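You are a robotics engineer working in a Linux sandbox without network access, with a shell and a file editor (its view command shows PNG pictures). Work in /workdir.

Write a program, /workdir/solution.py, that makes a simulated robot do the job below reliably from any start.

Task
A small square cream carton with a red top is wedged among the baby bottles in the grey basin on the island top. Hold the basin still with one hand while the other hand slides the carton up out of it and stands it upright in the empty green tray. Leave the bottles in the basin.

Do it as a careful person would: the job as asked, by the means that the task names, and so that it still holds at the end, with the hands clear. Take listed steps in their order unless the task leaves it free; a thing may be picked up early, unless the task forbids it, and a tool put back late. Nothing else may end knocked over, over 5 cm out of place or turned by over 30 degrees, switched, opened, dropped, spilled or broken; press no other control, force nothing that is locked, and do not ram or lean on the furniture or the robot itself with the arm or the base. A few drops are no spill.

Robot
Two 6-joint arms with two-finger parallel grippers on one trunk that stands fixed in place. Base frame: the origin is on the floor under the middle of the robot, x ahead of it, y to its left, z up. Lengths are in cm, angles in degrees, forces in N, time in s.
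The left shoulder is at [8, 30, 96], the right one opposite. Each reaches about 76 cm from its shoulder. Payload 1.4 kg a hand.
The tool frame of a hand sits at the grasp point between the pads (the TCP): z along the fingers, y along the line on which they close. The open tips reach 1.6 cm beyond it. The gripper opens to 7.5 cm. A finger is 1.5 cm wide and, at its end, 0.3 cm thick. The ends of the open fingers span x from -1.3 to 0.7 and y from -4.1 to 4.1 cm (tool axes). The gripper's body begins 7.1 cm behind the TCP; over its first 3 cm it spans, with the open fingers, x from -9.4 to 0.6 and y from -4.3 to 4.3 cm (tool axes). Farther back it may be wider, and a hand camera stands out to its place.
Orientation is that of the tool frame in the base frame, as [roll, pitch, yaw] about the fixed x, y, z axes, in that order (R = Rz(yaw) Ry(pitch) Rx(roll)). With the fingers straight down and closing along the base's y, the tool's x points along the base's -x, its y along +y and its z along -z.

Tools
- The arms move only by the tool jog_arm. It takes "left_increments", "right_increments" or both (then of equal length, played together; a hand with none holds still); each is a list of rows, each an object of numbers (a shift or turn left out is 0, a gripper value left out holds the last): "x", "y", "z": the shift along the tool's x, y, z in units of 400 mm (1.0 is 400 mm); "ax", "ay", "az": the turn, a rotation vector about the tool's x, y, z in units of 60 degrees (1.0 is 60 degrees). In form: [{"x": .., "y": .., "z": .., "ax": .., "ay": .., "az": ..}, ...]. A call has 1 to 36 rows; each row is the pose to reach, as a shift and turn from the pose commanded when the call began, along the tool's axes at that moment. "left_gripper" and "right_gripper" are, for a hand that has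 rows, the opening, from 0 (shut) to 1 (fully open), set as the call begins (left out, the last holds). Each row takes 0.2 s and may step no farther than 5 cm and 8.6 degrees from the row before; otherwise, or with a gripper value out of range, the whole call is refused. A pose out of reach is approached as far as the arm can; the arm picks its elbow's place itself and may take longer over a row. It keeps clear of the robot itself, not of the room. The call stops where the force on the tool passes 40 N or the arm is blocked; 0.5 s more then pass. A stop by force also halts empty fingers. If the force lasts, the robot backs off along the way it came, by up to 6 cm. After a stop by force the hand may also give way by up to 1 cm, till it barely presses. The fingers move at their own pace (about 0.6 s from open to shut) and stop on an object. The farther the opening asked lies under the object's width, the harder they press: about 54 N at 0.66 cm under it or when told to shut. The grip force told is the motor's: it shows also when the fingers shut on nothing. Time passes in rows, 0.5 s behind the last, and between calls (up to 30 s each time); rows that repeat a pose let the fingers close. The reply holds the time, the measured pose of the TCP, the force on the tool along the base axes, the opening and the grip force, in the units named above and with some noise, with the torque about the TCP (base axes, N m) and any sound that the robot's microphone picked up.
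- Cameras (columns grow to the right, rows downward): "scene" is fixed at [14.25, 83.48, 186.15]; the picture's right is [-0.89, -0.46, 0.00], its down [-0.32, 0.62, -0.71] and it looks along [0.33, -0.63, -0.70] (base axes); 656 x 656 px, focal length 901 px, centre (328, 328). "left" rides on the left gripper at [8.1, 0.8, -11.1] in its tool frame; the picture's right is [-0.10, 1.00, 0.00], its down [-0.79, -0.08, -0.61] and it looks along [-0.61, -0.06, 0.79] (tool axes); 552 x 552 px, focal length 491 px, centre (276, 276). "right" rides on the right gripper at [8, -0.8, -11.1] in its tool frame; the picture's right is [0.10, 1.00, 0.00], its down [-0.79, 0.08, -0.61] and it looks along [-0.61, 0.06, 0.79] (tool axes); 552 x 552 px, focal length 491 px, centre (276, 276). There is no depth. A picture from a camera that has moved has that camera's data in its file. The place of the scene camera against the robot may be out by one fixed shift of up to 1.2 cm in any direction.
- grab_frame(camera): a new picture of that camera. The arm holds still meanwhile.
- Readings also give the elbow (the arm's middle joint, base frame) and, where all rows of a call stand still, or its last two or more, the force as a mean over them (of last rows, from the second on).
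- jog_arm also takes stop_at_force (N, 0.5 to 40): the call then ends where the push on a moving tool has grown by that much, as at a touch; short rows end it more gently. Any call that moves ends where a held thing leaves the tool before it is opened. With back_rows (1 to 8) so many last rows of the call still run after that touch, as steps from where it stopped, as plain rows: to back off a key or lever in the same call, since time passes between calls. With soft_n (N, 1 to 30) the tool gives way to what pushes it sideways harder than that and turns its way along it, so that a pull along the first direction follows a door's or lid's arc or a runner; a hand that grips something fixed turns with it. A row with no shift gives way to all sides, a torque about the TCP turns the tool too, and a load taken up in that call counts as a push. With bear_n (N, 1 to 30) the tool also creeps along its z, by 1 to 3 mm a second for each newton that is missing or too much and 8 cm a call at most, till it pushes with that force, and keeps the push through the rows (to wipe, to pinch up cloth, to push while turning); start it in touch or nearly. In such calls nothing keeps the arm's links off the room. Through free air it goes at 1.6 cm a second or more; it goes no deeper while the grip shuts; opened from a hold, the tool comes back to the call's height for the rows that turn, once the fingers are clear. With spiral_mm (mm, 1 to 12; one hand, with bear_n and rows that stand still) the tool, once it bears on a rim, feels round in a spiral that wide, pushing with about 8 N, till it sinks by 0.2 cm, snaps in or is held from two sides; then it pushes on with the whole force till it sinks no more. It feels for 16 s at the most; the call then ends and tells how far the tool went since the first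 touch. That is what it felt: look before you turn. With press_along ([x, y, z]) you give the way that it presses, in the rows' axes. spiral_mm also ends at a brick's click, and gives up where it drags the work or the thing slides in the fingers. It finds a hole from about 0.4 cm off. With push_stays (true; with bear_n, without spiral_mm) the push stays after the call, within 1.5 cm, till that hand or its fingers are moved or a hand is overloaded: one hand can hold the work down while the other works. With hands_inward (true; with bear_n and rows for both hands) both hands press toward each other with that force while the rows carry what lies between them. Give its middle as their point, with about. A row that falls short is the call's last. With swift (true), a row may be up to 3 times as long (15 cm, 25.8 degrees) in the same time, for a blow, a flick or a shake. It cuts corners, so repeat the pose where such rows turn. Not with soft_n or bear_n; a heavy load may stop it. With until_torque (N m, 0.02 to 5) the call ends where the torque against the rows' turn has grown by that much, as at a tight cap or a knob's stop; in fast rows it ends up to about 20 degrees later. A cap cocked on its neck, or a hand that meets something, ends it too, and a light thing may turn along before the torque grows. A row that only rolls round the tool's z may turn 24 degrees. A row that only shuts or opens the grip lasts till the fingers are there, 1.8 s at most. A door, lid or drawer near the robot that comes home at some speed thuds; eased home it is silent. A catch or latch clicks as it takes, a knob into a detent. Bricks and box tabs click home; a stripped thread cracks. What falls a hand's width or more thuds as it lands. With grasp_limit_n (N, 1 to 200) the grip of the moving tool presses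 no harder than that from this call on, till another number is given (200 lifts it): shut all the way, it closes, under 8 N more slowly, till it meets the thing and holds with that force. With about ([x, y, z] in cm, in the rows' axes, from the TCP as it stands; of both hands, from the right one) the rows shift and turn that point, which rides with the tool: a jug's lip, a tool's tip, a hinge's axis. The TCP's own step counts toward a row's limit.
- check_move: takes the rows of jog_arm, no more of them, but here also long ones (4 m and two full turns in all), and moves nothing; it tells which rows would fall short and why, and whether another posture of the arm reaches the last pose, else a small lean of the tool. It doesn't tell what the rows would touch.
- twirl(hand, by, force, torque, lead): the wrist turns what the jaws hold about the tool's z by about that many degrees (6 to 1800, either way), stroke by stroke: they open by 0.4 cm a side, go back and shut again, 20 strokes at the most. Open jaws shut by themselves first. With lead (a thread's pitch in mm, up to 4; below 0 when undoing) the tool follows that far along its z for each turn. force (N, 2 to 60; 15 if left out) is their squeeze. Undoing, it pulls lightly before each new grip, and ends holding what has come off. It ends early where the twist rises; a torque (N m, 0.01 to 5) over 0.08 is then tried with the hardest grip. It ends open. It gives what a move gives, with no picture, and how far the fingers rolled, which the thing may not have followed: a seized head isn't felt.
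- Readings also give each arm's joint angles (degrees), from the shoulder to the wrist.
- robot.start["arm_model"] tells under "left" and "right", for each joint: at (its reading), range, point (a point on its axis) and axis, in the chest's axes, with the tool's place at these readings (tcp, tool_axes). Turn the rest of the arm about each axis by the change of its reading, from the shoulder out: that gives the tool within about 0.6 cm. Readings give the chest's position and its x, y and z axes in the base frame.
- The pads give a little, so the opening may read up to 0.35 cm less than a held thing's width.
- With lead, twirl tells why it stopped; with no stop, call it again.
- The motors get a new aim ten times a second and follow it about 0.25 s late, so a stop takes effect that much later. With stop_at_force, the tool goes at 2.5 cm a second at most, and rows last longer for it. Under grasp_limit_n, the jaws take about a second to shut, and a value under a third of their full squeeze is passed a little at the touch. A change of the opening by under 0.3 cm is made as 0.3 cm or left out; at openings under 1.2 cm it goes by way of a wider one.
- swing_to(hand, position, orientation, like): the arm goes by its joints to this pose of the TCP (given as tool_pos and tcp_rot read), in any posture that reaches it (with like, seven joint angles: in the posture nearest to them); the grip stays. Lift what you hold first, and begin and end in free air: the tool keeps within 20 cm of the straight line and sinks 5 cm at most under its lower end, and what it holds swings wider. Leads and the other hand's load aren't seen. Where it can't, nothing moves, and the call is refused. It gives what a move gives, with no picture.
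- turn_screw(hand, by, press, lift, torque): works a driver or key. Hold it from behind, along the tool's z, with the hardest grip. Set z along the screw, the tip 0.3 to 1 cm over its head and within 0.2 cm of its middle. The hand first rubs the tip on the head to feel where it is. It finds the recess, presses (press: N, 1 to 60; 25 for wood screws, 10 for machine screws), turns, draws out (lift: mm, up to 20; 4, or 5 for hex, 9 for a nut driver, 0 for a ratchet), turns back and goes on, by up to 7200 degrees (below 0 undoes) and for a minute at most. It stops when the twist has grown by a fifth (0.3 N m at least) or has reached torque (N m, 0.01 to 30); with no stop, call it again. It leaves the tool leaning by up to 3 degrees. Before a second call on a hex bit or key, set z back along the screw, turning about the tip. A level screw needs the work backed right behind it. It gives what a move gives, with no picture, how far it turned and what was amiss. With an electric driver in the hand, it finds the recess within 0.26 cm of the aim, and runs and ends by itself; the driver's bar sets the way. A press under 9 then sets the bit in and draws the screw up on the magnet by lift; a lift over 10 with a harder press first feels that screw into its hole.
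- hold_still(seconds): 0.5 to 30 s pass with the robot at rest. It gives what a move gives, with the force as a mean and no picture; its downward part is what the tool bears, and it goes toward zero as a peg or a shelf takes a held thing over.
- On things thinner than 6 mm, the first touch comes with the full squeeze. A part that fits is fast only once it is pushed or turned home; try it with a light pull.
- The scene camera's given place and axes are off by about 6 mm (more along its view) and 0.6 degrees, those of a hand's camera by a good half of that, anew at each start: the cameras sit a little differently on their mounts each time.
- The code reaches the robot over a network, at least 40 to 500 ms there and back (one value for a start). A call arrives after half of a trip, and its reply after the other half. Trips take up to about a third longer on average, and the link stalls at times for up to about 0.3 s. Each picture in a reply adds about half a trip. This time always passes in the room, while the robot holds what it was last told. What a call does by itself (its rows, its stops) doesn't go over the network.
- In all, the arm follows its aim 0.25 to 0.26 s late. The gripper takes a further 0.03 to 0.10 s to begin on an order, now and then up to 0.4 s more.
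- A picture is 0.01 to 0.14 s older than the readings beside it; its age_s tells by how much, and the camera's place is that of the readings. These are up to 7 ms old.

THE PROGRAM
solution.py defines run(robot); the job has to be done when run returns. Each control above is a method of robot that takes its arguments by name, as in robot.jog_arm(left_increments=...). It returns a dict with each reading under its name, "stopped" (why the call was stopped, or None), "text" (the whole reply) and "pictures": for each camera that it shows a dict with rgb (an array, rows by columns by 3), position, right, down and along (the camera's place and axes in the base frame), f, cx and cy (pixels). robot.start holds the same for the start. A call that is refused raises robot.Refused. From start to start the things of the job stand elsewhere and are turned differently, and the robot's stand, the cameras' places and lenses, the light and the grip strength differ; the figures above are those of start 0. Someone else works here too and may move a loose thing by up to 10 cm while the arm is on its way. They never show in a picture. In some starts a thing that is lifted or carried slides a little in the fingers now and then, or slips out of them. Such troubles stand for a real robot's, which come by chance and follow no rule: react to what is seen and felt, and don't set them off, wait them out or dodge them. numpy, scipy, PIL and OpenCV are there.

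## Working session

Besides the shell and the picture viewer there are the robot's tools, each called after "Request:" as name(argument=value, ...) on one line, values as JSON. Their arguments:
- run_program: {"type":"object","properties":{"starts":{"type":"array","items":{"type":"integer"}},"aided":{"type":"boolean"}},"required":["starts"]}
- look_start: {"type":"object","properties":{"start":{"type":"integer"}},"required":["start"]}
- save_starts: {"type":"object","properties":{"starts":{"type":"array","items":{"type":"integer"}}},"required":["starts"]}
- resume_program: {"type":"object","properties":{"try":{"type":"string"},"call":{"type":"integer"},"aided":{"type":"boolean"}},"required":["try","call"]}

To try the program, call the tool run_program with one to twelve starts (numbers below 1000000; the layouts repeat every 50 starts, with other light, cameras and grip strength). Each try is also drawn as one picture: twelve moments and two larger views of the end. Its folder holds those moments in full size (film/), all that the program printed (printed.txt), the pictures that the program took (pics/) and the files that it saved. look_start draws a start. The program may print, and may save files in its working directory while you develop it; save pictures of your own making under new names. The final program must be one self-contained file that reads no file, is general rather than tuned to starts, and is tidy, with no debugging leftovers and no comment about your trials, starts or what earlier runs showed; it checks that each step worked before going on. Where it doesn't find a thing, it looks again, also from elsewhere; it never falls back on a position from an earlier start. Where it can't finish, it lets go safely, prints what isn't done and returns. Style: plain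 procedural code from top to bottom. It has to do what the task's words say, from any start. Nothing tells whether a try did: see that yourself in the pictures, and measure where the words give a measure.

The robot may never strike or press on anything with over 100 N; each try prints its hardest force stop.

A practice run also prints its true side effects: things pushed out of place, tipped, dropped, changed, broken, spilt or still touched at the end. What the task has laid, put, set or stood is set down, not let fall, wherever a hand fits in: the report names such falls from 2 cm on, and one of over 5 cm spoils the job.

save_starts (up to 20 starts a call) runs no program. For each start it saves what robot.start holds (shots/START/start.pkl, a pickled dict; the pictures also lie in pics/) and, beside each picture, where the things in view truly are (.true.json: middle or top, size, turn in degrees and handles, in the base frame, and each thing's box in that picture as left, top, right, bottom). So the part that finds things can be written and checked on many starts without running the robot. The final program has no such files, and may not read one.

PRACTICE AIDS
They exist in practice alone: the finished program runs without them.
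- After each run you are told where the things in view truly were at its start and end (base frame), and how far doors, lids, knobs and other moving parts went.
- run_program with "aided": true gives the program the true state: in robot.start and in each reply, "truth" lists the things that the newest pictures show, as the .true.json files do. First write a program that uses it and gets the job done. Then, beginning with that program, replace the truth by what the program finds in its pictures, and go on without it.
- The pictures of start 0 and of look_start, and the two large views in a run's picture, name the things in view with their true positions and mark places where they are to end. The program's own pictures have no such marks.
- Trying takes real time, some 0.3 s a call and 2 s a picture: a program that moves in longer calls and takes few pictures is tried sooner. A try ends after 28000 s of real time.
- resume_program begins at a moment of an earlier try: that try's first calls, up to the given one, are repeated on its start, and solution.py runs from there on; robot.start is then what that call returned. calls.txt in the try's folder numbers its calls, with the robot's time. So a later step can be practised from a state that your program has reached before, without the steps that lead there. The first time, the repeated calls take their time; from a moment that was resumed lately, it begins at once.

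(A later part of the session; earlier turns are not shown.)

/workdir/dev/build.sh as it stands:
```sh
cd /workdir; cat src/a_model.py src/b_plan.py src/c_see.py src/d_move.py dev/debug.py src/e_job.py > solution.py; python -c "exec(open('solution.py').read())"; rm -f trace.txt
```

```bash
cd /workdir; cat src/c_see.py; sh dev/build.sh; ls runs | tail -30
```

```text
# ---------------------------------------------------------------- seeing

def colours(picture):
    blurred = cv2.GaussianBlur(picture['rgb'].astype(np.float32), (0, 0), 0.7)
    red, green, blue = cv2.split(blurred)
    return dict(any=np.log(blurred + 25), yellow=(np.minimum(red, green) - blue) / (red + 20),
                red=(red - np.maximum(green, blue)) / (red + 20), green=(green - red) / (green + 20))


def project(picture, points):
    offset = np.asarray(points) - picture['position']
    depth = offset @ picture['along']
    scale = picture['f'] / np.where(depth > 0.5, depth, np.nan)
    return np.stack([picture['cx'] + scale * (offset @ picture['right']),
                     picture['cy'] + scale * (offset @ picture['down'])], -1)


def at_height(picture, pixels, z):
    """Where the rays through these pixels meet a level plane."""
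    x, y = np.moveaxis((np.asarray(pixels) - [picture['cx'], picture['cy']]) / picture['f'], -1, 0)
    rays = picture['along'] + np.multiply.outer(x, picture['right']) + np.multiply.outer(y, picture['down'])
    return picture['position'] + rays * ((z - picture['position'][2]) / rays[..., 2:])


def flat_edge(picture, thing, outline, z, step):
    """Points on a level outline of a thing, and the edge's outward normals in the picture."""
    points, normals = outline_points(outline, z, step)
    pixels, along, outward = (project(picture, carried(thing, points + 0.05 * way))
                              for way in (0, np.cross(UP, normals), normals))
    across = (along - pixels)[:, ::-1] * [1, -1]
    across *= np.sign((across * (outward - pixels)).sum(1))[:, None]
    return points, across / np.linalg.norm(across, axis=1, keepdims=True)


def cap_edge(picture, carton):
    """Points on the cap's silhouette, and its outward normals in the picture."""
    rings = [(0.08, CAP_BOTTOM), (0, CAP_BOTTOM + 0.1), (0.03, CAP_TOP - 0.2), (0.2, CAP_TOP)]
    points = np.concatenate([outline_points((CAP_RADIUS - inset,) * 3, z, 0.17)[0] for inset, z in rings])
    pixels = np.nan_to_num(project(picture, carried(carton, points)))
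    hull = cv2.convexHull(pixels.astype(np.float32), returnPoints=False)[:, 0]
    hull = np.append(hull, hull[0])
    way = np.r_[0, np.cumsum(np.linalg.norm(np.diff(pixels[hull], axis=0), axis=1) + 1e-6)]
    at = np.linspace(0, way[-1], 40, endpoint=False)
    before, after, middle = (np.stack([np.interp((at + more) % way[-1], way, column[hull])
                                       for column in np.c_[pixels, points].T], 1) for more in (-1.5, 1.5, 0))
    across = (after - before)[:, 1::-1] * [1, -1]
    across *= np.sign((across * (middle[:, :2] - pixels.mean(0))).sum(1))[:, None]
    return middle[:, 2:], across / (np.linalg.norm(across, axis=1, keepdims=True) + 1e-9)


def edges_of(picture, things):
    """The things' edges as (thing, colour that changes there, points, normals in the picture)."""
    edges = []
    if 'basin' in things:
        edges += [('basin', 'any', *flat_edge(picture, things['basin'], np.subtract(RIM, inset), RIM_TOP, 0.6))
                  for inset in (0, LIP)]
    if 'carton' in things:
        edges += [('carton', 'red', *flat_edge(picture, things['carton'], RED_TOP, CARTON_TOP, 0.4)),
                  ('carton', 'yellow', *cap_edge(picture, things['carton']))]
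    return edges


def edge_strengths(image, pixels, normals, span):
    """How clear an edge is at each pixel step from -span to span along the normals."""
    steps = np.arange(-span - 1, span + 2)
    profile = 0
    beside = (-4, -2, 0, 2, 4) if image.ndim == 3 else (-1.5, 0, 1.5)
    for aside in beside:
        at = (pixels + aside * normals[:, ::-1] * [1, -1] - 0.5)[:, None] + steps[:, None] * normals[:, None]
        profile = profile + cv2.remap(image, at.astype(np.float32), None, cv2.INTER_LINEAR,
                                      borderMode=cv2.BORDER_REPLICATE) / len(beside)
    fall = (profile[:, :-2] - profile[:, 2:]) / 2
    if image.ndim == 3:
        change = np.linalg.norm(fall, axis=2)
        return change / (change + 0.02 + change.mean(1, keepdims=True))
    return 1.5 * np.maximum(fall, 0) ** 2 / (fall ** 2 + 0.05 ** 2)


def measure_edges(picture, images, model, x, span):
    """For the model's edge points in view: their strengths, their motion with each parameter, and their thing."""
    things, nudged = model(x), [model(x + 0.01 * unit) for unit in np.eye(len(x))]
    middle = np.array(picture['rgb'].shape[1::-1]) / 2
    strengths, motions, names = [np.zeros((0, 2 * span + 1))], [np.zeros((0, len(x)))], []
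    for name, colour, points, normals in edges_of(picture, things):
        pixels = project(picture, carried(things[name], points))
        seen = np.isfinite(normals).all(1) & (np.abs(pixels - middle) < middle - 4).all(1)
        if seen.any():
            moved = project(picture, carried(np.array([other[name] for other in nudged]), points[seen]))
            strengths.append(edge_strengths(images[colour], pixels[seen], normals[seen], span))
            motions.append(np.nan_to_num(((moved - pixels[seen]) * normals[seen]).sum(-1).T / 0.01))
            names += [name] * seen.sum()
    return np.concatenate(strengths), np.concatenate(motions), np.array(names)


def align(picture, images, model, x, sigma, spread, spans, seed=0):
    """Fits model(x), the things' poses, to the picture's edges: by random search, then by least squares.

    Returns x, the fit's score and, for each thing, the share of its edge points that lie on an edge.
    """
    random = np.random.default_rng(seed)
    for span in spans:
        strengths, motions, names = measure_edges(picture, images, model, x, span)
        if len(names) < 20:
            return x, 0, {}
        rows, step = np.arange(len(names)), np.zeros(len(x))
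        if span > 5:
            scatter = np.linalg.inv(np.linalg.inv(spread) + motions.T @ motions / len(rows) / (span / 2.5) ** 2)
            for blur in np.geomspace(span / 5, 0.8, 7):
                wide = gaussian_filter1d(maximum_filter1d(strengths, 2 * int(blur) + 1, axis=1), blur, axis=1)
                wide = np.pad(wide, ((0, 0), (1, 1)), constant_values=0.2)
                tries = np.vstack([step, random.multivariate_normal(step, scatter, 1500)])
                columns = np.clip(np.rint(tries @ motions.T).astype(int) + span + 1, 0, 2 * span + 2)
                scores = wide[rows, columns].sum(1) - 0.5 * (((x + tries) / sigma) ** 2).sum(1)
                best = tries[np.argsort(-scores)[:40]]
                step, scatter = best[:15].mean(0), 0.25 * scatter + np.cov(best.T)
        else:
            peak = (strengths * np.exp(-np.arange(-span, span + 1) ** 2 / 18)).argmax(1).clip(1, 2 * span - 1)
            before, top, after = (strengths[rows, peak + i] for i in (-1, 0, 1))
            found = peak - span + np.clip(0.5 * (before - after) / np.minimum(before - 2 * top + after, -1e-3), -1, 1)
            for _ in range(6):
                weights = np.clip(top - 0.25, 0, 1) / (1 + ((found - motions @ step) / 1.2) ** 2)
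                step = np.linalg.solve(motions.T @ (motions * weights[:, None]) + np.diag(sigma ** -2.0),
                                       motions.T @ (weights * found) - x / sigma ** 2)
        x = x + step
    on_edge = (top > 0.4) & (np.abs(found - motions @ step) < 1.5)
    score = weights.sum() - 0.5 * ((x / sigma) ** 2).sum()
    return x, score, {name: on_edge[names == name].mean() for name in set(names)}


def cap_pixels(images, size):
    """The middles of yellow spots, about size pixels wide, that have red around them; the likeliest first."""
    spots = []
    for least in (0.4, 0.28):
        yellow = ((images['yellow'] > least) & (images['red'] < 0.4)).astype(np.uint8)
        count, labels, stats, middles = cv2.connectedComponentsWithStats(
            cv2.morphologyEx(yellow, cv2.MORPH_OPEN, np.ones((3, 3))))
        for i in np.flatnonzero((stats[:, 4] > 0.12 * size ** 2) & (stats[:, 4] < 1.6 * size ** 2)):
            (x, y), near = middles[i].astype(int), int(1.2 * size)
            red = (images['red'][max(0, y - near):y + near, max(0, x - near):x + near] > least + 0.1).sum() / size ** 2
            if red > 0.08 and all(np.linalg.norm(middles[i] - other) > size / 2 for _, other in spots):
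                spots.append((min(red, 0.6) * images['yellow'][labels == i].mean() ** 2, middles[i] + 0.5))
    return [middle for _, middle in sorted(spots, key=lambda spot: -spot[0])]


def fit_hand_view(picture, side, read, things):
    """Finds, from a hand camera's picture, the offsets of the arm's joint readings and where basin and carton are."""
    images, joints = colours(picture), inverse(side, read)[0]
    in_basin = np.linalg.inv(things['basin']) @ things['carton']
    sigma = np.array([1, 0.7, 1.2, 2, 2, 3, 0.2, 0.2, 0.2, 1.5, 1.5, 2, 0.4, 0.4, 3])

    def in_room(x):
        basin = things['basin'] @ placed(x[9:12])
        return dict(basin=basin, carton=basin @ in_basin @ placed(x[12:]))

    def model(x):
        as_read = read @ np.linalg.inv(forward(side, joints + x[:6]) @ shift(x[6:9]))
        return {name: as_read @ thing for name, thing in in_room(x).items()}

    def cap_at(x):
        return project(picture, carried(model(x)['carton'], [(CAP_BOTTOM + CAP_TOP) / 2 * UP]))[0]

    zero = np.zeros(len(sigma))
    slopes = np.stack([(cap_at(0.01 * unit) - cap_at(zero)) / 0.01 for unit in np.eye(len(sigma))], 1)
    spread = np.linalg.inv(slopes.T @ slopes / 9 + np.diag(sigma ** -2.0))
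    distance = np.linalg.norm(things['carton'][:3, 3] + CAP_TOP * UP - picture['position'])
    guesses = [spread @ slopes.T @ (pixel - cap_at(zero)) / 9
               for pixel in cap_pixels(images, 2 * CAP_RADIUS * picture['f'] / distance)]
    fits = [align(picture, images, model, guess, sigma, spread, (30, 12, 5, 5, 5), seed)
            for guess in [x for x in guesses if np.linalg.norm(x / sigma) < 5][:2] for seed in range(3)]
    x, _, shares = max(fits, key=lambda fit: fit[1], default=(zero, 0, {}))
    DEBUG('fit', picture, model(x), x, shares, [round(f[1]) for f in fits])
    if shares.get('basin', 0) < 0.38 or shares.get('carton', 0) < 0.35:
        return None
    return x[:6], in_room(x)


def in_workspace(point):
    return 25 < point[0] < 95 and abs(point[1]) < 60


def find_basin(picture):
    """The poses of the basin and of the carton in it, from the scene camera, or None."""
    images, fits = colours(picture), []
    sigma = np.array([1, 1, 5, 0.5, 0.5, 3])
    size = 2 * CAP_RADIUS * picture['f'] * picture['along'][2] / (CAP_TOP - picture['position'][2])
    caps = [at_height(picture, pixel, (CAP_BOTTOM + CAP_TOP) / 2) for pixel in cap_pixels(images, size)]
    for cap in [cap for cap in caps if in_workspace(cap)][:3]:
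        cartons = [placed([cap[0], cap[1], yaw]) for yaw in range(0, 360, 5)]
        support = []
        for carton in cartons:
            basin = carton @ np.linalg.inv(placed(SLOT))
            points, normals = flat_edge(picture, basin, np.subtract(RIM, LIP / 2), RIM_TOP, 1.0)
            strengths = edge_strengths(images['any'], project(picture, carried(basin, points)), normals, 9)
            support.append(strengths[:, :9].max(1).sum() + strengths[:, 10:].max(1).sum())
        peaks = np.flatnonzero(support == maximum_filter1d(support, 5, mode='wrap'))
        for i in sorted(peaks, key=lambda i: -support[i])[:4]:
            def model(x, carton=cartons[i]):
                return dict(basin=carton @ placed(x[:3]) @ np.linalg.inv(placed(SLOT)),
                            carton=carton @ placed(x[:3]) @ placed(x[3:]))
            x, score, shares = align(picture, images, model, np.zeros(6), sigma, np.diag(sigma ** 2), (14, 5, 5))
            fits.append((score, shares, model(x)))
    _, shares, things = max(fits, key=lambda fit: fit[0], default=(0, {}, None))
    DEBUG('fit', picture, things or {}, '', shares, [round(f[0]) for f in fits])
    return things if shares.get('basin', 0) > 0.28 and shares.get('carton', 0) > 0.3 else None


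def find_standing_carton(picture, floor):
    """The pose of the carton where it stands upright on a surface at that height, or None."""
    images, fits, sigma = colours(picture), [], np.array([0.7, 0.7, 15, 0.3])
    middle = (CAP_BOTTOM + CAP_TOP) / 2 + floor - BASIN_FLOOR
    far = np.linalg.norm(at_height(picture, [picture['cx'], picture['cy']], middle) - picture['position'])
    for pixel in cap_pixels(images, 2 * CAP_RADIUS * picture['f'] / (far if picture['along'][2] < -0.5 else 25))[:3]:
        cap = at_height(picture, pixel, middle)
        for yaw in (0, 30, 60) * bool(in_workspace(cap)):
            def model(x, carton=shift(cap - (CAP_BOTTOM + CAP_TOP) / 2 * UP) @ turn('z', yaw)):
                return dict(carton=carton @ placed(x) @ shift(x[3] * UP))
            x, score, shares = align(picture, images, model, np.zeros(4), sigma, np.diag(sigma ** 2), (10, 5, 5))
            fits.append((score, shares, model(x)))
    _, shares, things = max(fits, key=lambda fit: fit[0], default=(0, {}, None))
    DEBUG('fit', picture, things or {}, 'standing', shares, [round(f[0]) for f in fits])
    return things['carton'] if shares.get('carton', 0) > 0.5 else None


def beyond_trays(rays, places):
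    """How far the rays through a green patch's border pass outside trays at these places."""
    offsets = rays - places[:, None, None, :2]
    cos, sin = (part(np.radians(places[:, 2, None, None])) for part in (np.cos, np.sin))
    local = np.stack([cos * offsets[..., 0] + sin * offsets[..., 1], cos * offsets[..., 1] - sin * offsets[..., 0]], -1)
    return outside(local, TRAY).min(1)


def find_tray(picture, expected=None):
    """The pose of the green tray, or None. A tray that shows no green outside its expected pose is still there."""
    green = cv2.morphologyEx((colours(picture)['green'] > 0.16).astype(np.uint8), cv2.MORPH_OPEN, np.ones((3, 3)))
    count, labels, stats, middles = cv2.connectedComponentsWithStats(green)
    levels, random, found = np.linspace(ISLAND_TOP, TRAY_TOP, 5), np.random.default_rng(0), []
    spots = at_height(picture, middles, levels[2])
    for i in [i for i in range(1, count) if stats[i, 4] > 800 and in_workspace(spots[i])]:
        near = [j for j in range(1, count) if stats[j, 4] > 150 and np.linalg.norm(spots[j] - spots[i]) < 16]
        patch = np.isin(labels, near).astype(np.uint8)
        border = np.concatenate(cv2.findContours(patch, cv2.RETR_EXTERNAL, cv2.CHAIN_APPROX_NONE)[0])[:, 0] + 0.5
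        rays = np.array([at_height(picture, border[::len(border) // 120 + 1], z) for z in levels])
        if expected is not None:
            DEBUG('beyond', np.percentile(outside(carried(np.linalg.inv(expected), rays), TRAY).min(0), [90, 97, 100]))
            if np.percentile(outside(carried(np.linalg.inv(expected), rays), TRAY).min(0), 90) < 1.2:
                return expected
        places = np.stack(combinations(spots[i, 0] + np.arange(-6, 7, 1.5), spots[i, 1] + np.arange(-6, 7, 1.5),
                                       np.arange(0, 180, 12.0)), 1)
        for blur in (1.2, 0.8, 0.5, 0.35, 0.25, 0.25):
            beyond = beyond_trays(rays[..., :2], places) / blur
            support = (np.exp(-beyond ** 2) - np.clip(beyond - 1, 0, 2)).mean(1)
            best = places[np.argsort(-support)[:12]]
            places = np.vstack([best, np.repeat(best, 40, 0) + random.normal(size=(480, 3)) * blur * [0.5, 0.5, 4]])
        corners = np.concatenate([outline_points(TRAY, z, 1)[0] for z in levels[[0, -1]]])
        hull = cv2.convexHull(project(picture, carried(placed(best[0]), corners)).astype(np.float32))
        share = patch.sum() / cv2.contourArea(hull)
        DEBUG('tray', best[0], round(support.max(), 2), round(share, 2))
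        if support.max() > 0.15 and 0.4 < share < 1.15:
            found.append((share, placed(best[0])))
    return max(found, key=lambda one: one[0], default=(0, None))[1]


def find_things(picture):
    """The poses of those things that the picture shows; the basin is known by the carton in it."""
    things = dict(tray=find_tray(picture), carton=find_standing_carton(picture, TRAY_FLOOR))
    things = {name: thing for name, thing in things.items() if thing is not None}
    if 'carton' in things and carton_within(things, 'tray', TRAY):
        return things
    return things | (find_basin(picture) or {})
009_start5
009_start7
009_start8
009_start9
010_start5
010_start9
011_start5
011_start55
011_start59
011_start9
012_start16
012_start17
012_start21
012_start33
013_start18
013_start19
013_start20
013_start22
013_start23
013_start24
013_start25
013_start26
013_start27
013_start28
013_start29
013_start30
014_start24
014_start25
014_start29
014_start9
```

Request:
run_program(starts=[0,14,7,13,6,8,24,25], aided=true)

```text
start 0: the program ran to its end; ended at 112 s after 45 calls; force stops 0; side effects: none; picture: runs/015_start0/film.png
truly, at the start (base frame, cm): bottle basin middle [72.5, 24.5, 97.1], turned 180.0 degrees; light cream carton middle [64.5, 20.0, 97.9], turned 90.0 degrees; tablet tray top [57.1, -12.0, 90.9], turned -49.0 degrees; tablet tray middle [57.1, -12.0, 93.0], turned -49.0 degrees; baby bottle middle [64.0, 28.5, 100.0], turned -150.0 degrees; bottle teat ring middle [69.7, 24.2, 94.0], turned 90.0 degrees; lid middle [64.5, 20.0, 104.4], turned 90.0 degrees; collapsible tub middle [72.5, 24.5, 93.0], turned 180.0 degrees; bottle teat ring middle [71.3, 18.3, 94.0], turned 90.0 degrees; baby bottle middle [73.7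, 30.3, 98.8], turned 150.0 degrees; bottle cover middle [75.7, 24.1, 93.6], turned 90.0 degrees; baby bottle middle [79.1, 18.9, 96.8], turned -90.0 degrees; baby bottle middle [81.1, 29.7, 99.4], turned 90.0 degrees
truly, at the end (base frame, cm): bottle basin middle [72.5, 24.5, 97.1], turned -180.0 degrees; light cream carton middle [56.2, -10.8, 97.5], turned 48.0 degrees
The carton stands upright in the tray.

start 14: the program ran to its end; ended at 102 s after 45 calls; force stops 0; side effects: none; picture: runs/015_start14/film.png
truly, at the start (base frame, cm): bottle basin middle [72.5, 18.9, 97.1], turned 180.0 degrees; light cream carton middle [64.5, 14.4, 97.9], turned 90.0 degrees; tablet tray top [61.4, -16.8, 90.9], turned -46.0 degrees; tablet tray middle [61.4, -16.8, 93.0], turned -46.0 degrees; baby bottle middle [64.0, 22.9, 100.0], turned -150.0 degrees; bottle teat ring middle [69.7, 18.6, 94.0], turned 90.0 degrees; lid middle [64.5, 14.4, 104.4], turned 90.0 degrees; collapsible tub middle [72.5, 18.9, 93.0], turned 180.0 degrees; baby bottle middle [73.7, 24.7, 98.8], turned 150.0 degrees; bottle teat ring middle [71.3, 12.7, 94.0], turned 90.0 degrees; bottle cover middle [75.7, 18.5, 93.6], turned 90.0 degrees; baby bottle middle [81.1, 24.1, 99.4], turned 90.0 degrees; baby bottle middle [79.1, 13.3, 96.8], turned -90.0 degrees
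truly, at the end (base frame, cm): bottle basin middle [72.6, 19.2, 97.1], turned 180.0 degrees; light cream carton middle [61.0, -15.6, 97.5], turned 60.0 degrees
The carton stands upright in the tray.

start 7: the program ran to its end; ended at 120 s after 54 calls; force stops 0; side effects: none; picture: runs/015_start7/film.png
truly, at the start (base frame, cm): bottle basin middle [57.5, 10.1, 97.1], turned 180.0 degrees; light cream carton middle [49.5, 5.6, 97.9], turned 90.0 degrees; tablet tray top [40.1, -20.9, 90.9], turned 175.0 degrees; baby bottle middle [49.0, 14.1, 100.0], turned -150.0 degrees; lid middle [49.5, 5.6, 104.4], turned 90.0 degrees; baby bottle middle [58.7, 15.9, 98.8], turned 150.0 degrees; tablet tray middle [40.1, -20.9, 93.0], turned 175.0 degrees; bottle teat ring middle [54.7, 9.8, 94.0], turned 90.0 degrees; collapsible tub middle [57.5, 10.1, 93.0], turned 180.0 degrees; bottle cover middle [60.7, 9.7, 93.6], turned 90.0 degrees; bottle teat ring middle [66.1, 15.3, 108.8], turned 90.0 degrees; baby bottle middle [66.1, 15.3, 99.4], turned 90.0 degrees; baby bottle middle [64.1, 4.5, 96.8], turned -90.0 degrees
truly, at the end (base frame, cm): bottle basin middle [57.6, 10.8, 97.1], turned -180.0 degrees; light cream carton middle [37.0, -21.7, 97.5], turned 42.0 degrees; tablet tray top [40.1, -20.9, 90.9], turned 176.0 degrees; lid middle [37.0, -21.7, 104.0], turned 42.0 degrees; tablet tray middle [40.1, -20.9, 93.0], turned 176.0 degrees; baby bottle middle [49.0, 14.6, 100.0], turned -150.0 degrees
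The carton is not in the hand; gripping it again.
The carton stands upright in the tray.

start 13: the program ran to its end; ended at 100 s after 47 calls; force stops 0; side effects: none; picture: runs/015_start13/film.png
truly, at the start (base frame, cm): bottle basin middle [57.5, 12.5, 97.1], turned 180.0 degrees; light cream carton middle [49.5, 8.0, 97.9], turned 90.0 degrees; tablet tray top [42.2, -14.2, 90.9], turned 167.0 degrees; baby bottle middle [49.0, 16.5, 100.0], turned -150.0 degrees; lid middle [49.5, 8.0, 104.4], turned 90.0 degrees; baby bottle middle [58.7, 18.3, 98.8], turned 150.0 degrees; bottle teat ring middle [54.7, 12.2, 94.0], turned 90.0 degrees; collapsible tub middle [57.5, 12.5, 93.0], turned 180.0 degrees; bottle cover middle [60.7, 12.1, 93.6], turned 90.0 degrees; bottle teat ring middle [56.3, 6.3, 94.0], turned 90.0 degrees; baby bottle middle [66.1, 17.7, 99.4], turned 90.0 degrees; bottle teat ring middle [66.1, 17.7, 108.8], turned 90.0 degrees; tablet tray middle [42.2, -14.2, 93.0], turned 167.0 degrees; baby bottle middle [64.1, 6.9, 96.8], turned -90.0 degrees
truly, at the end (base frame, cm): bottle basin middle [57.7, 12.1, 97.1], turned -179.0 degrees; light cream carton middle [42.5, -14.2, 97.5], turned 110.0 degrees; lid middle [42.5, -14.2, 104.0], turned 110.0 degrees; tablet tray middle [42.2, -14.2, 93.0], turned 167.0 degrees; baby bottle middle [49.1, 16.0, 100.0], turned -149.0 degrees
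The carton stands upright in the tray.

start 6: the program ran to its end; ended at 146 s after 66 calls; force stops 0; side effects: none; picture: runs/015_start6/film.png
truly, at the start (base frame, cm): bottle basin middle [62.7, 18.6, 97.1], turned -135.0 degrees; light cream carton middle [60.2, 9.8, 97.9], turned 135.0 degrees; tablet tray top [74.0, -19.7, 90.9], turned 171.0 degrees; baby bottle middle [59.5, 23.5, 98.8], turned -165.0 degrees; baby bottle middle [65.1, 28.4, 99.4], turned 135.0 degrees; baby bottle middle [53.9, 15.4, 100.0], turned -105.0 degrees; collapsible tub middle [62.7, 18.6, 93.0], turned -135.0 degrees; bottle teat ring middle [61.0, 16.4, 94.0], turned 135.0 degrees; bottle cover middle [65.3, 20.6, 93.6], turned 135.0 degrees; bottle teat ring middle [65.1, 28.4, 108.8], turned 135.0 degrees; tablet tray middle [74.0, -19.7, 93.0], turned 171.0 degrees; baby bottle middle [71.3, 19.3, 96.8], turned -45.0 degrees; lid middle [60.2, 9.8, 104.4], turned 135.0 degrees
truly, at the end (base frame, cm): bottle basin middle [62.9, 18.4, 97.1], turned -135.0 degrees; light cream carton middle [72.5, -18.7, 97.5], turned 109.0 degrees; tablet tray top [74.0, -19.7, 90.9], turned 171.0 degrees
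The carton is not in the hand; gripping it again.
The carton is not in the hand; gripping it again.
The carton stands upright in the tray.

start 8: the program ran to its end; ended at 101 s after 41 calls; force stops 0; side effects: none; picture: runs/015_start8/film.png
truly, at the start (base frame, cm): bottle basin middle [57.9, 18.3, 97.1], turned -135.0 degrees; light cream carton middle [55.4, 9.5, 97.9], turned 135.0 degrees; tablet tray top [65.1, -17.2, 90.9], turned -172.0 degrees; baby bottle middle [49.1, 15.1, 100.0], turned -105.0 degrees; baby bottle middle [54.7, 23.3, 98.8], turned -165.0 degrees; tablet tray middle [65.1, -17.2, 93.0], turned -172.0 degrees; bottle teat ring middle [56.1, 16.1, 94.0], turned 135.0 degrees; collapsible tub middle [57.9, 18.3, 93.0], turned -135.0 degrees; baby bottle middle [60.3, 28.1, 99.4], turned 135.0 degrees; bottle cover middle [60.5, 20.3, 93.6], turned 135.0 degrees; bottle teat ring middle [60.3, 28.1, 108.8], turned 135.0 degrees; lid middle [55.4, 9.5, 104.4], turned 135.0 degrees; baby bottle middle [66.5, 19.0, 96.8], turned -45.0 degrees
truly, at the end (base frame, cm): bottle basin middle [58.1, 18.1, 97.1], turned -134.0 degrees; light cream carton middle [64.9, -17.4, 97.5], turned 100.0 degrees; baby bottle middle [54.8, 23.0, 98.8], turned -165.0 degrees; baby bottle middle [49.3, 14.9, 100.0], turned -105.0 degrees; bottle teat ring middle [60.5, 27.9, 108.8], turned 136.0 degrees
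The carton stands upright in the tray.

start 24: the program ran to its end; ended at 189 s after 74 calls; force stops 0; side effects: none; picture: runs/015_start24/film.png
truly, at the start (base frame, cm): bottle basin middle [52.6, 7.5, 97.1], turned -135.0 degrees; light cream carton middle [50.1, -1.3, 97.9], turned 135.0 degrees; tablet tray top [67.5, -15.8, 90.9], turned 69.0 degrees; baby bottle middle [55.0, 17.3, 99.4], turned 135.0 degrees; tablet tray middle [67.5, -15.8, 93.0], turned 69.0 degrees; baby bottle middle [49.4, 12.4, 98.8], turned -165.0 degrees; lid middle [50.1, -1.3, 104.4], turned 135.0 degrees; bottle teat ring middle [55.0, 17.3, 108.8], turned 135.0 degrees; bottle cover middle [55.2, 9.5, 93.6], turned 135.0 degrees; baby bottle middle [43.8, 4.3, 100.0], turned -105.0 degrees; collapsible tub middle [52.6, 7.5, 93.0], turned -135.0 degrees; bottle teat ring middle [56.1, 2.3, 94.0], turned 135.0 degrees; bottle teat ring middle [50.8, 5.3, 94.0], turned 135.0 degrees; baby bottle middle [61.2, 8.2, 96.8], turned -45.0 degrees
truly, at the end (base frame, cm): bottle basin middle [52.9, 7.2, 97.1], turned -134.0 degrees; light cream carton middle [67.5, -15.8, 97.5], turned 102.0 degrees; tablet tray top [67.6, -15.8, 90.9], turned 69.0 degrees; bottle teat ring middle [55.1, 17.0, 108.8], turned 136.0 degrees; baby bottle middle [49.6, 12.1, 98.8], turned -164.0 degrees
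A step failed: the carton doesn't come up
A step failed: the right hand was stopped on its way (stopped in row 2 (right hand): the held thing left the tool; the commanded pose is now the measured one)
The carton stands upright in the tray.

start 25: the program ran to its end; ended at 112 s after 40 calls; force stops 0; side effects: none; picture: runs/015_start25/film.png
truly, at the start (base frame, cm): bottle basin middle [52.8, 14.4, 97.1], turned -135.0 degrees; light cream carton middle [50.3, 5.6, 97.9], turned 135.0 degrees; tablet tray top [69.6, -13.7, 90.9], turned 133.0 degrees; baby bottle middle [55.2, 24.2, 99.4], turned 135.0 degrees; baby bottle middle [49.5, 19.4, 98.8], turned -165.0 degrees; bottle cover middle [55.3, 16.4, 93.6], turned 135.0 degrees; collapsible tub middle [52.8, 14.4, 93.0], turned -135.0 degrees; bottle teat ring middle [55.2, 24.2, 108.8], turned 135.0 degrees; bottle teat ring middle [51.0, 12.2, 94.0], turned 135.0 degrees; baby bottle middle [43.9, 11.2, 100.0], turned -105.0 degrees; tablet tray middle [69.6, -13.7, 93.0], turned 133.0 degrees; baby bottle middle [61.4, 15.1, 96.8], turned -45.0 degrees; bottle teat ring middle [56.3, 9.2, 94.0], turned 135.0 degrees; lid middle [50.3, 5.6, 104.4], turned 135.0 degrees
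truly, at the end (base frame, cm): bottle basin middle [53.0, 14.2, 97.1], turned -134.0 degrees; light cream carton middle [70.4, -13.7, 97.5], turned 104.0 degrees; bottle teat ring middle [55.3, 24.0, 108.8], turned 136.0 degrees; baby bottle middle [49.7, 19.1, 98.8], turned -164.0 degrees; baby bottle middle [44.1, 11.1, 100.0], turned -105.0 degrees; baby bottle middle [55.3, 24.0, 99.4], turned 136.0 degrees
The carton stands upright in the tray.
```

```bash
cd /workdir; python dev/sum.py 015; grep -n -A40 '^grip' runs/015_start24/trace.txt | cut -c1-260 | head -90
```

```text
015/0 w1.39 touch 0.06 w5.35 down 0.27 end [ 2.22 -0.79 -0.41] | shares 0.73 0.8 beyond 0.08 basin 0.0 0.0
015/6 w1.02 touch 1.76 touch -0.28 w2.64 STOP(t84.5 113.  w 0.0 40.5 stopped in row 5 (right hand): the held thing left the tool; th) touch -0.27 w2.64 down -0.01 end [ 1.22 -0.32 -0.04] | shares 0.77 0.68 beyond 0.03 basin 0.0 0.0
015/7 w1.56 touch 1.9 touch -0.69 w2.55 down 0.43 end [-3.08 -1.28 -0.03] | shares 0.78 0.79 beyond 0.15 basin 0.0 0.2
015/8 w1.04 touch -0.09 w5.4 down -0.19 end [ 0.35 -0.65 0.11] | shares 0.82 0.74 beyond 0.01 basin 0.0 0.0
015/13 w0.99 touch 0.56 w5.35 down -0.0 end [-0.19 0.22 -0.36] | shares 0.7 0.78 beyond 0.02 basin 0.0 0.0
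015/14 w0.79 touch -0.5 w2.57 down 0.37 end [ 1.34 -0.9 -0.34] | shares 0.86 0.8 beyond 0.05 basin 0.0 0.0
015/24 w1.06 touch 0.25 w5.32 STOP(t67.4 106.1  w 4.48 0.1 stopped in row 6 (right hand): the held thing left the tool; th) FAILED the carton doesn't come up STOP(t70.0 106.3  w 1.23 0.5 stopped in row 2 (right hand): the held thing left the tool; th) FAILED the right hand was stopped on its way (stopped in row 2 (right hand): the held thin w0.98 touch 0.05 w5.38 down 0.48 end [-0.12 0.68 -0.27] | shares 0.8 0.52 beyond 0.03 basin 0.0 0.0 0.0 0.0
015/25 w1.01 touch 0.05 w5.38 down 0.55 end [-1.14 -0.16 0.32] | shares 0.85 0.62 beyond 0.04 basin 0.0 0.0
36:grip 2.5 60 1.6
37-t56.5 r 7 gripper=1.00 at [ 48.8  -3.9 109. ] err [ 0.3 -0.   0.7] lag [ 0.1  0.6 -0.  -0.2 -0.4 -0.2] dq [  0   9   3 -10  -2   0] Fz 2.1 w 7.5 0.0  
38-t57.7 r 2 at [ 48.8  -3.9 108.4] err [0.2 0.  0.1] lag [ 0.2  0.4  0.3 -0.1 -0.4  0. ] dq [0 0 1 0 0 0] Fz 1.8 w 7.5 0.0  
39-t59.6 r 6 at [ 49.1  -3.1 105.6] err [-0.2  0.  -0. ] lag [ 0.2  0.6  0.1 -0.2  0.   0.3] dq [ 0  1  2 -3  0  0] Fz -0.3 w 7.5 0.1  
40-t61.9 r 8 at [ 50.2  -2.1 102.6] err [0.  0.1 0.2] lag [ 0.3  0.4  0.9 -0.9  0.5  0.3] dq [ 0  2  1 -3  0  0] Fz 2.1 w 7.5 0.0  
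41-touch 0.25
42-t65.0 r 3 limit_n=21.00 gripper=0.00 at [ 50.6  -2.3 102.5] err [ 0.3 -0.2 -0.1] lag [ 0.2  0.3  0.5 -0.1 -0.8  0.2] dq [0 0 0 0 0 0] Fz 2.3 w 5.32 17.9  
43-t67.4 r 6 at [ 51.8  -1.8 106.1] err [0.9 0.5 2.5] lag [0. 0. 0. 0. 0. 0.] dq [ 0  0 -2  2  0  0] Fz -0.1 w 4.48 0.1 stopped in row 6 (right hand): the held thing left the tool; the commanded pose is now the measured one stopped in row 6 (right hand): the h
44-t68.8 r 3 gripper=0.00 at [ 51.7  -1.7 106. ] err [-0.1  0.1 -0.1] lag [-0.  -0.1  0.  -0.1  0.2  0. ] dq [0 0 0 0 0 0] Fz 1.4 w 2.52 7.0  
45-FAILED the carton doesn't come up
46-t70.0 r 6 at [ 51.6  -1.8 106.3] err [0.4 0.8 1.7] lag [0. 0. 0. 0. 0. 0.] dq [-1  1  0  2  0  0] Fz -0.7 w 1.23 0.5 stopped in row 2 (right hand): the held thing left the tool; the commanded pose is now the measured one stopped in row 2 (right hand): the h
47-FAILED the right hand was stopped on its way (stopped in row 2 (right hand): the held thing left the tool; the commanded pose is now the measured one)
48-t71.9 r 3 gripper=1.00 at [ 51.7  -1.7 106.3] err [0.  0.1 0.1] lag [-0.1  0.  -0.1  0.3 -0.1  0. ] dq [0 0 0 0 0 0] Fz -0.7 w 7.5 0.1  
49-t73.8 r 6 at [ 49.1  -4.1 110.1] err [ 0.   0.2 -0.9] lag [-0.4 -0.6 -0.6  0.5 -0.8 -0.2] dq [-1 -4 -2  6 -1  0] Fz -2.3 w 7.5 0.0  
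50-t78.6 r 20 gripper=1.00 at [ 21.2 -42.7 114.6] err [-0.1  0.1  0.6] lag [-0.3  0.1 -0.   0.7 -0.5 -0.5] dq [-12  -9   3   7   3   2] Fz 3.5 w 7.5 0.0  
51-t80.1 l 3 gripper=0.53 at [ 37.5   9.2 102.7] err [-0.  0. -0.] lag [ 0.2 -0.4 -0.2 -1.  -0.   0.1] dq [0 0 0 0 0 0] Fz -0.5 w 3.95 0.0  
52-t82.6 l 9 at [ 36.3  10.4 109.2] err [ 0.  -0.1 -0.2] lag [-0.1 -0.3 -0.6 -0.6 -0.4 -0.2] dq [ 0  1 -6  6  0  0] Fz -2.6 w 3.95 0.0  
53-t87.4 l 20 gripper=0.53 at [ 21.3  42.8 115. ] err [-0.  -0.1  1. ] lag [-2.2 -1.2  1.9 -1.8 -2.8 -0.4] dq [-10  -8   5  -2   1 -11] Fz 2.4 w 3.95 0.1  
54-   truth scene bot [52.8, 7.3, 97.1] -134 0
55-tray [ 67.03 -17.7   69.26] 0.51 0.95
56-fit standing {'carton': 0.96} [43, 72, 72, 3, 4, 4]
57-fit  {'carton': 0.97, 'basin': 0.7} [166, 99, 74, 68, 29, 36, 27, 30, 42, 44, 25, 27]
58-t95.3 r 18 gripper=1.00 at [ 41.2  -8.3 110.5] err [-0.4 -0.5 -0.5] lag [ 0.2  0.5 -0.7 -0.5  0.2  0.1] dq [11  7 -3 -3  0  0] Fz -2.7 w 7.5 0.1  
59-   truth right bot [52.8, 7.3, 97.1] -134 0 lid [50.4, -1.2, 104.4] 136 0 tab [67.5, -15.8, 93.0] 69 0
60-fit [-0.33 -0.23 -0.31 -2.05  0.53  0.69  0.04 -0.01  0.01 -1.39 -0.38  0.26  0.06  0.24  0.47] {'carton': 0.88, 'basin': 0.94} [156, 156, 156, 58, 58, 58]
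61-t99.2 r 9 gripper=1.00 at [ 53.2 -22.3 101.8] err [0.3 0.2 0.9] lag [-0.2  0.9  0.1 -0.3 -0.3 -0.2] dq [-7  9  1 -4 -3 -3] Fz 2.4 w 7.5 0.0  
62-   truth right bot [52.8, 7.3, 97.1] -134 0 tab [67.5, -15.8, 93.0] 69 0 lid [50.4, -1.2, 104.4] 136 0
63-tray [ 67.17 -16.64  70.07] 0.43 0.84
64-tray was [ 67.72 -16.44]
65-t103.8 r 17 gripper=1.00 at [ 21.8 -43.3 114.1] err [ 0.5 -0.4  0.1] lag [-0.4 -0.   0.3  0.7 -0.6 -0.5] dq [ -9 -12   4   6   2   2] Fz 2.7 w 7.5 0.1  
66-   truth scene bot [52.8, 7.3, 97.1] -134 0
67-beyond [0.03 0.05 0.07]
68-fit  {'carton': 0.96, 'basin': 0.68} [166, 98, 73, 70, 26, 35, 30, 25, 43, 29, 40, 15]
69-unmoved tray [0. 0.]
70-unmoved carton [0. 0.]
71-t110.9 l 23 gripper=1.00 at [ 36.7  -0.1 112.3] err [ 0.6  0.9 -0.6] lag [ 0.5 -0.5  0.7 -1.6  0.9 -0.2] dq [12  7 -5  0  4  5] Fz -2.5 w 7.45 0.0  
72-   truth left bot [52.8, 7.3, 97.1] -134 0 lid [50.4, -1.2, 104.4] 136 0 tab [67.5, -15.8, 93.0] 69 0
73-fit [ 0.78  0.31  0.44 -1.62  1.5  -3.29  0.06 -0.03  0.04 -1.57 -0.45  0.44  0.08 -0.16 -0.19] {'carton': 0.54, 'basin': 0.85} [85, 85, 85, 28, 29, 29]
74-t120.0 l 26 gripper=0.53 at [ 40.2  13.2 109. ] err [ 0.3 -0.2 -0.4] lag [-0.2 -1.3  0.5 -1.  -0.5 -0.5] dq [ -3  -2   2   1  -5 -17] Fz 2.3 w 4.17 0.0  
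75-t121.1 l 2 at [ 39.9  13.5 109.3] err [-0.   0.1 -0.1] lag [ 0.1 -1.1  0.1 -0.9 -0.1 -0.1] dq [-1 -1  0  1 -1  0] Fz 0.6 w 4.17 0.0  
76-   truth scene bot [52.8, 7.3, 97.1] -134 0 lid [50.4, -1.2, 104.4] 136 0 tab [67.5, -15.8, 93.0] 69 0
--
87:grip 2.5 60 1.2
88-t139.0 r 9 gripper=1.00 at [ 49.3  -3.6 108.9] err [0.1 0.  0.5] lag [-0.1  0.6  0.2 -0.8 -0.3 -0.2] dq [-2 11  0 -5 -5 -3] Fz 0.6 w 7.5 0.1  
89-t140.1 r 2 at [ 49.3  -3.5 108.3] err [ 0.1  0.1 -0.1] lag [-0.2  0.4  0.1 -0.2 -0.5 -0.2] dq [0 0 1 0 0 0] Fz -0.1 w 7.5 0.1  
90-t142.0 r 6 at [ 49.9  -3.  106. ] err [ 0.  -0.2  0.3] lag [-0.   0.7  0.3 -0.4 -0.3  0. ] dq [ 0  1  2 -3  0  0] Fz 1.2 w 7.5 0.1  
91-t143.1 r 2 at [ 49.9  -2.9 105.7] err [-0.  -0.1  0. ] lag [ 0.1  0.9 -0.2  0.1 -0.   0.2] dq [0 0 0 0 0 0] Fz 1.8 w 7.5 0.0  
92-t145.2 r 7 at [ 50.7  -1.9 102.4] err [ 0. -0.  0.] lag [ 0.3  0.8  0.2 -0.5  0.4  0.7] dq [ 0  2  1 -3  0  0] Fz 0.8 w 7.5 0.0  
93-touch 0.05
94-t148.2 r 3 limit_n=21.00 gripper=0.00 at [ 51.   -1.8 102.5] err [0.3 0.1 0. ] lag [ 0.1  0.7  0.2  0.3 -0.6  0.3] dq [0 0 0 0 0 0] Fz 0.9 w 5.38 16.7  
95-t150.2 r 6 at [ 51.2  -2.1 103.7] err [0.  0.  0.2] lag [-0.  -1.3 -1.4 -3.2 -0.2 -0.1] dq [ 0  0 -2  3  0  0] Fz -6.5 w 5.38 16.8  
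96-t152.5 r 8 at [ 51.6  -2.6 109. ] err [ 0.1 -0.1 -0.1] lag [-0.1 -1.1 -1.8 -2.8 -0.7  0.1] dq [ 0  1 -6  6  0  0] Fz -5.4 w 5.38 17.1  
97-t154.7 r 7 at [ 51.3  -2.5 114. ] err [-0.2 -0.1  0.7] lag [ 0.  -0.4 -1.6 -2.7 -0.4  0.3] dq [ 0  1 -7  5  0  0] Fz -7.1 w 5.38 16.4  
98-t156.8 r 7 at [ 51.4  -2.5 116.4] err [-0.  0. -0.] lag [ 0.1 -0.2 -2.1 -2.4 -0.2  0.2] dq [ 0  2 -7  5  0  0] Fz -8.4 w 5.35 17.7  
99-   truth scene bot [52.9, 7.2, 97.1] -134 0 lid [50.6, -1.3, 118.4] 137 2 tab [67.5, -15.8, 93.0] 69 0
100-beyond [0.03 0.06 0.07]
101-t160.3 r 10 at [ 61.  -15.1 118. ] err [-0.4  0.1 -0.5] lag [-0.1 -0.5 -1.5 -4.4  0.3  0.3] dq [-4  4 -2 -2  6  3] Fz -13.1 w 5.35 18.1  
102-t162.8 r 9 at [ 65.  -17.4 110.8] err [0.3 0.1 0.8] lag [-0.2 -0.4 -1.1 -3.3  0.1 -0. ] dq [0 2 2 0 0 0] Fz -2.4 w 5.35 17.5  
103-   truth scene bot [52.9, 7.2, 97.1] -134 0 lid [64.5, -16.5, 112.8] 100 4 tab [67.5, -15.8, 93.0] 69 0
104-beyond [-0.    0.06  0.06]
105-t165.9 r 8 at [ 67.1 -16.7 103.9] err [-0.1 -0.2 -0.2] lag [-0.  -0.4 -1.1 -3.8  0.2  0.1] dq [ 0  3 -1 -1  0  0] Fz -1.6 w 5.29 17.6  
106-t168.3 r 8 at [ 67.9 -16.5 102.7] err [0.7 0.  0.9] lag [ 0.2 -0.9  0.2 -2.6  0.4  0.2] dq [ 0  0  3 -3  0  0] Fz 3.0 w 5.29 17.8  
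107-t170.6 r 8 at [ 67.7 -16.5 102.5] err [0.5 0.  0.8] lag [0.1 0.  0.2 1.8 0.  0.2] dq [0 0 0 0 0 0] Fz -0.8 w 5.29 17.5  
108-down 0.48
109-t172.1 r 3 gripper=1.00 at [ 67.4 -16.6 102.1] err [-0.4 -0.1 -0.4] lag [0.1 0.1 0.1 0.6 0.  0.1] dq [0 0 0 0 0 0] Fz -1.4 w 7.48 0.1  
110-t174.0 r 6 at [ 64.2 -17.3 106.1] err [ 0.2  0.  -0.9] lag [ 0.1 -0.9  0.2  0.5  0.   0.2] dq [ 0 -5  1  4  0  0] Fz 1.2 w 7.48 0.0  
111-t179.0 r 21 gripper=1.00 at [ 21.1 -42.6 114.3] err [-0.2  0.2  0.3] lag [-0.2 -0.1  0.5  0.3 -0.4 -0.5] dq [ -9 -12   7   6   0   0] Fz 1.4 w 7.48 0.1  
112-t180.7 l 3 gripper=0.53 at [ 40.9  12.3 102.6] err [-0.  -0.1  0. ] lag [ 0.3 -0.1 -0.3 -1.4  0.4  0.6] dq [0 0 0 0 0 0] Fz -1.3 w 3.98 0.0  
113-t183.2 l 9 at [ 39.8  13.2 109. ] err [ 0.1 -0.3 -0.2] lag [-0.  -0.5 -0.3 -0.9  0.1  0. ] dq [ 0  0 -6  6  0  0] Fz -2.0 w 3.98 0.0  
114-t188.8 l 24 gripper=0.53 at [ 21.2  43.  115. ] err [-0.1  0.2  1. ] lag [-1.1 -1.2  2.  -1.7 -1.8  0.6] dq [-9 -6  3 -1  1 13] Fz 2.7 w 3.98 0.1  
115-   truth scene bot [52.9, 7.2, 97.1] -134 0
116-tray [ 67.97 -17.41  68.83] 0.35 0.67
117-fit standing {'carton': 0.96} [75, 74, 53, 4, 5, 4, 3, 4, 4]
118-end [-0.12  0.68 -0.27]
```

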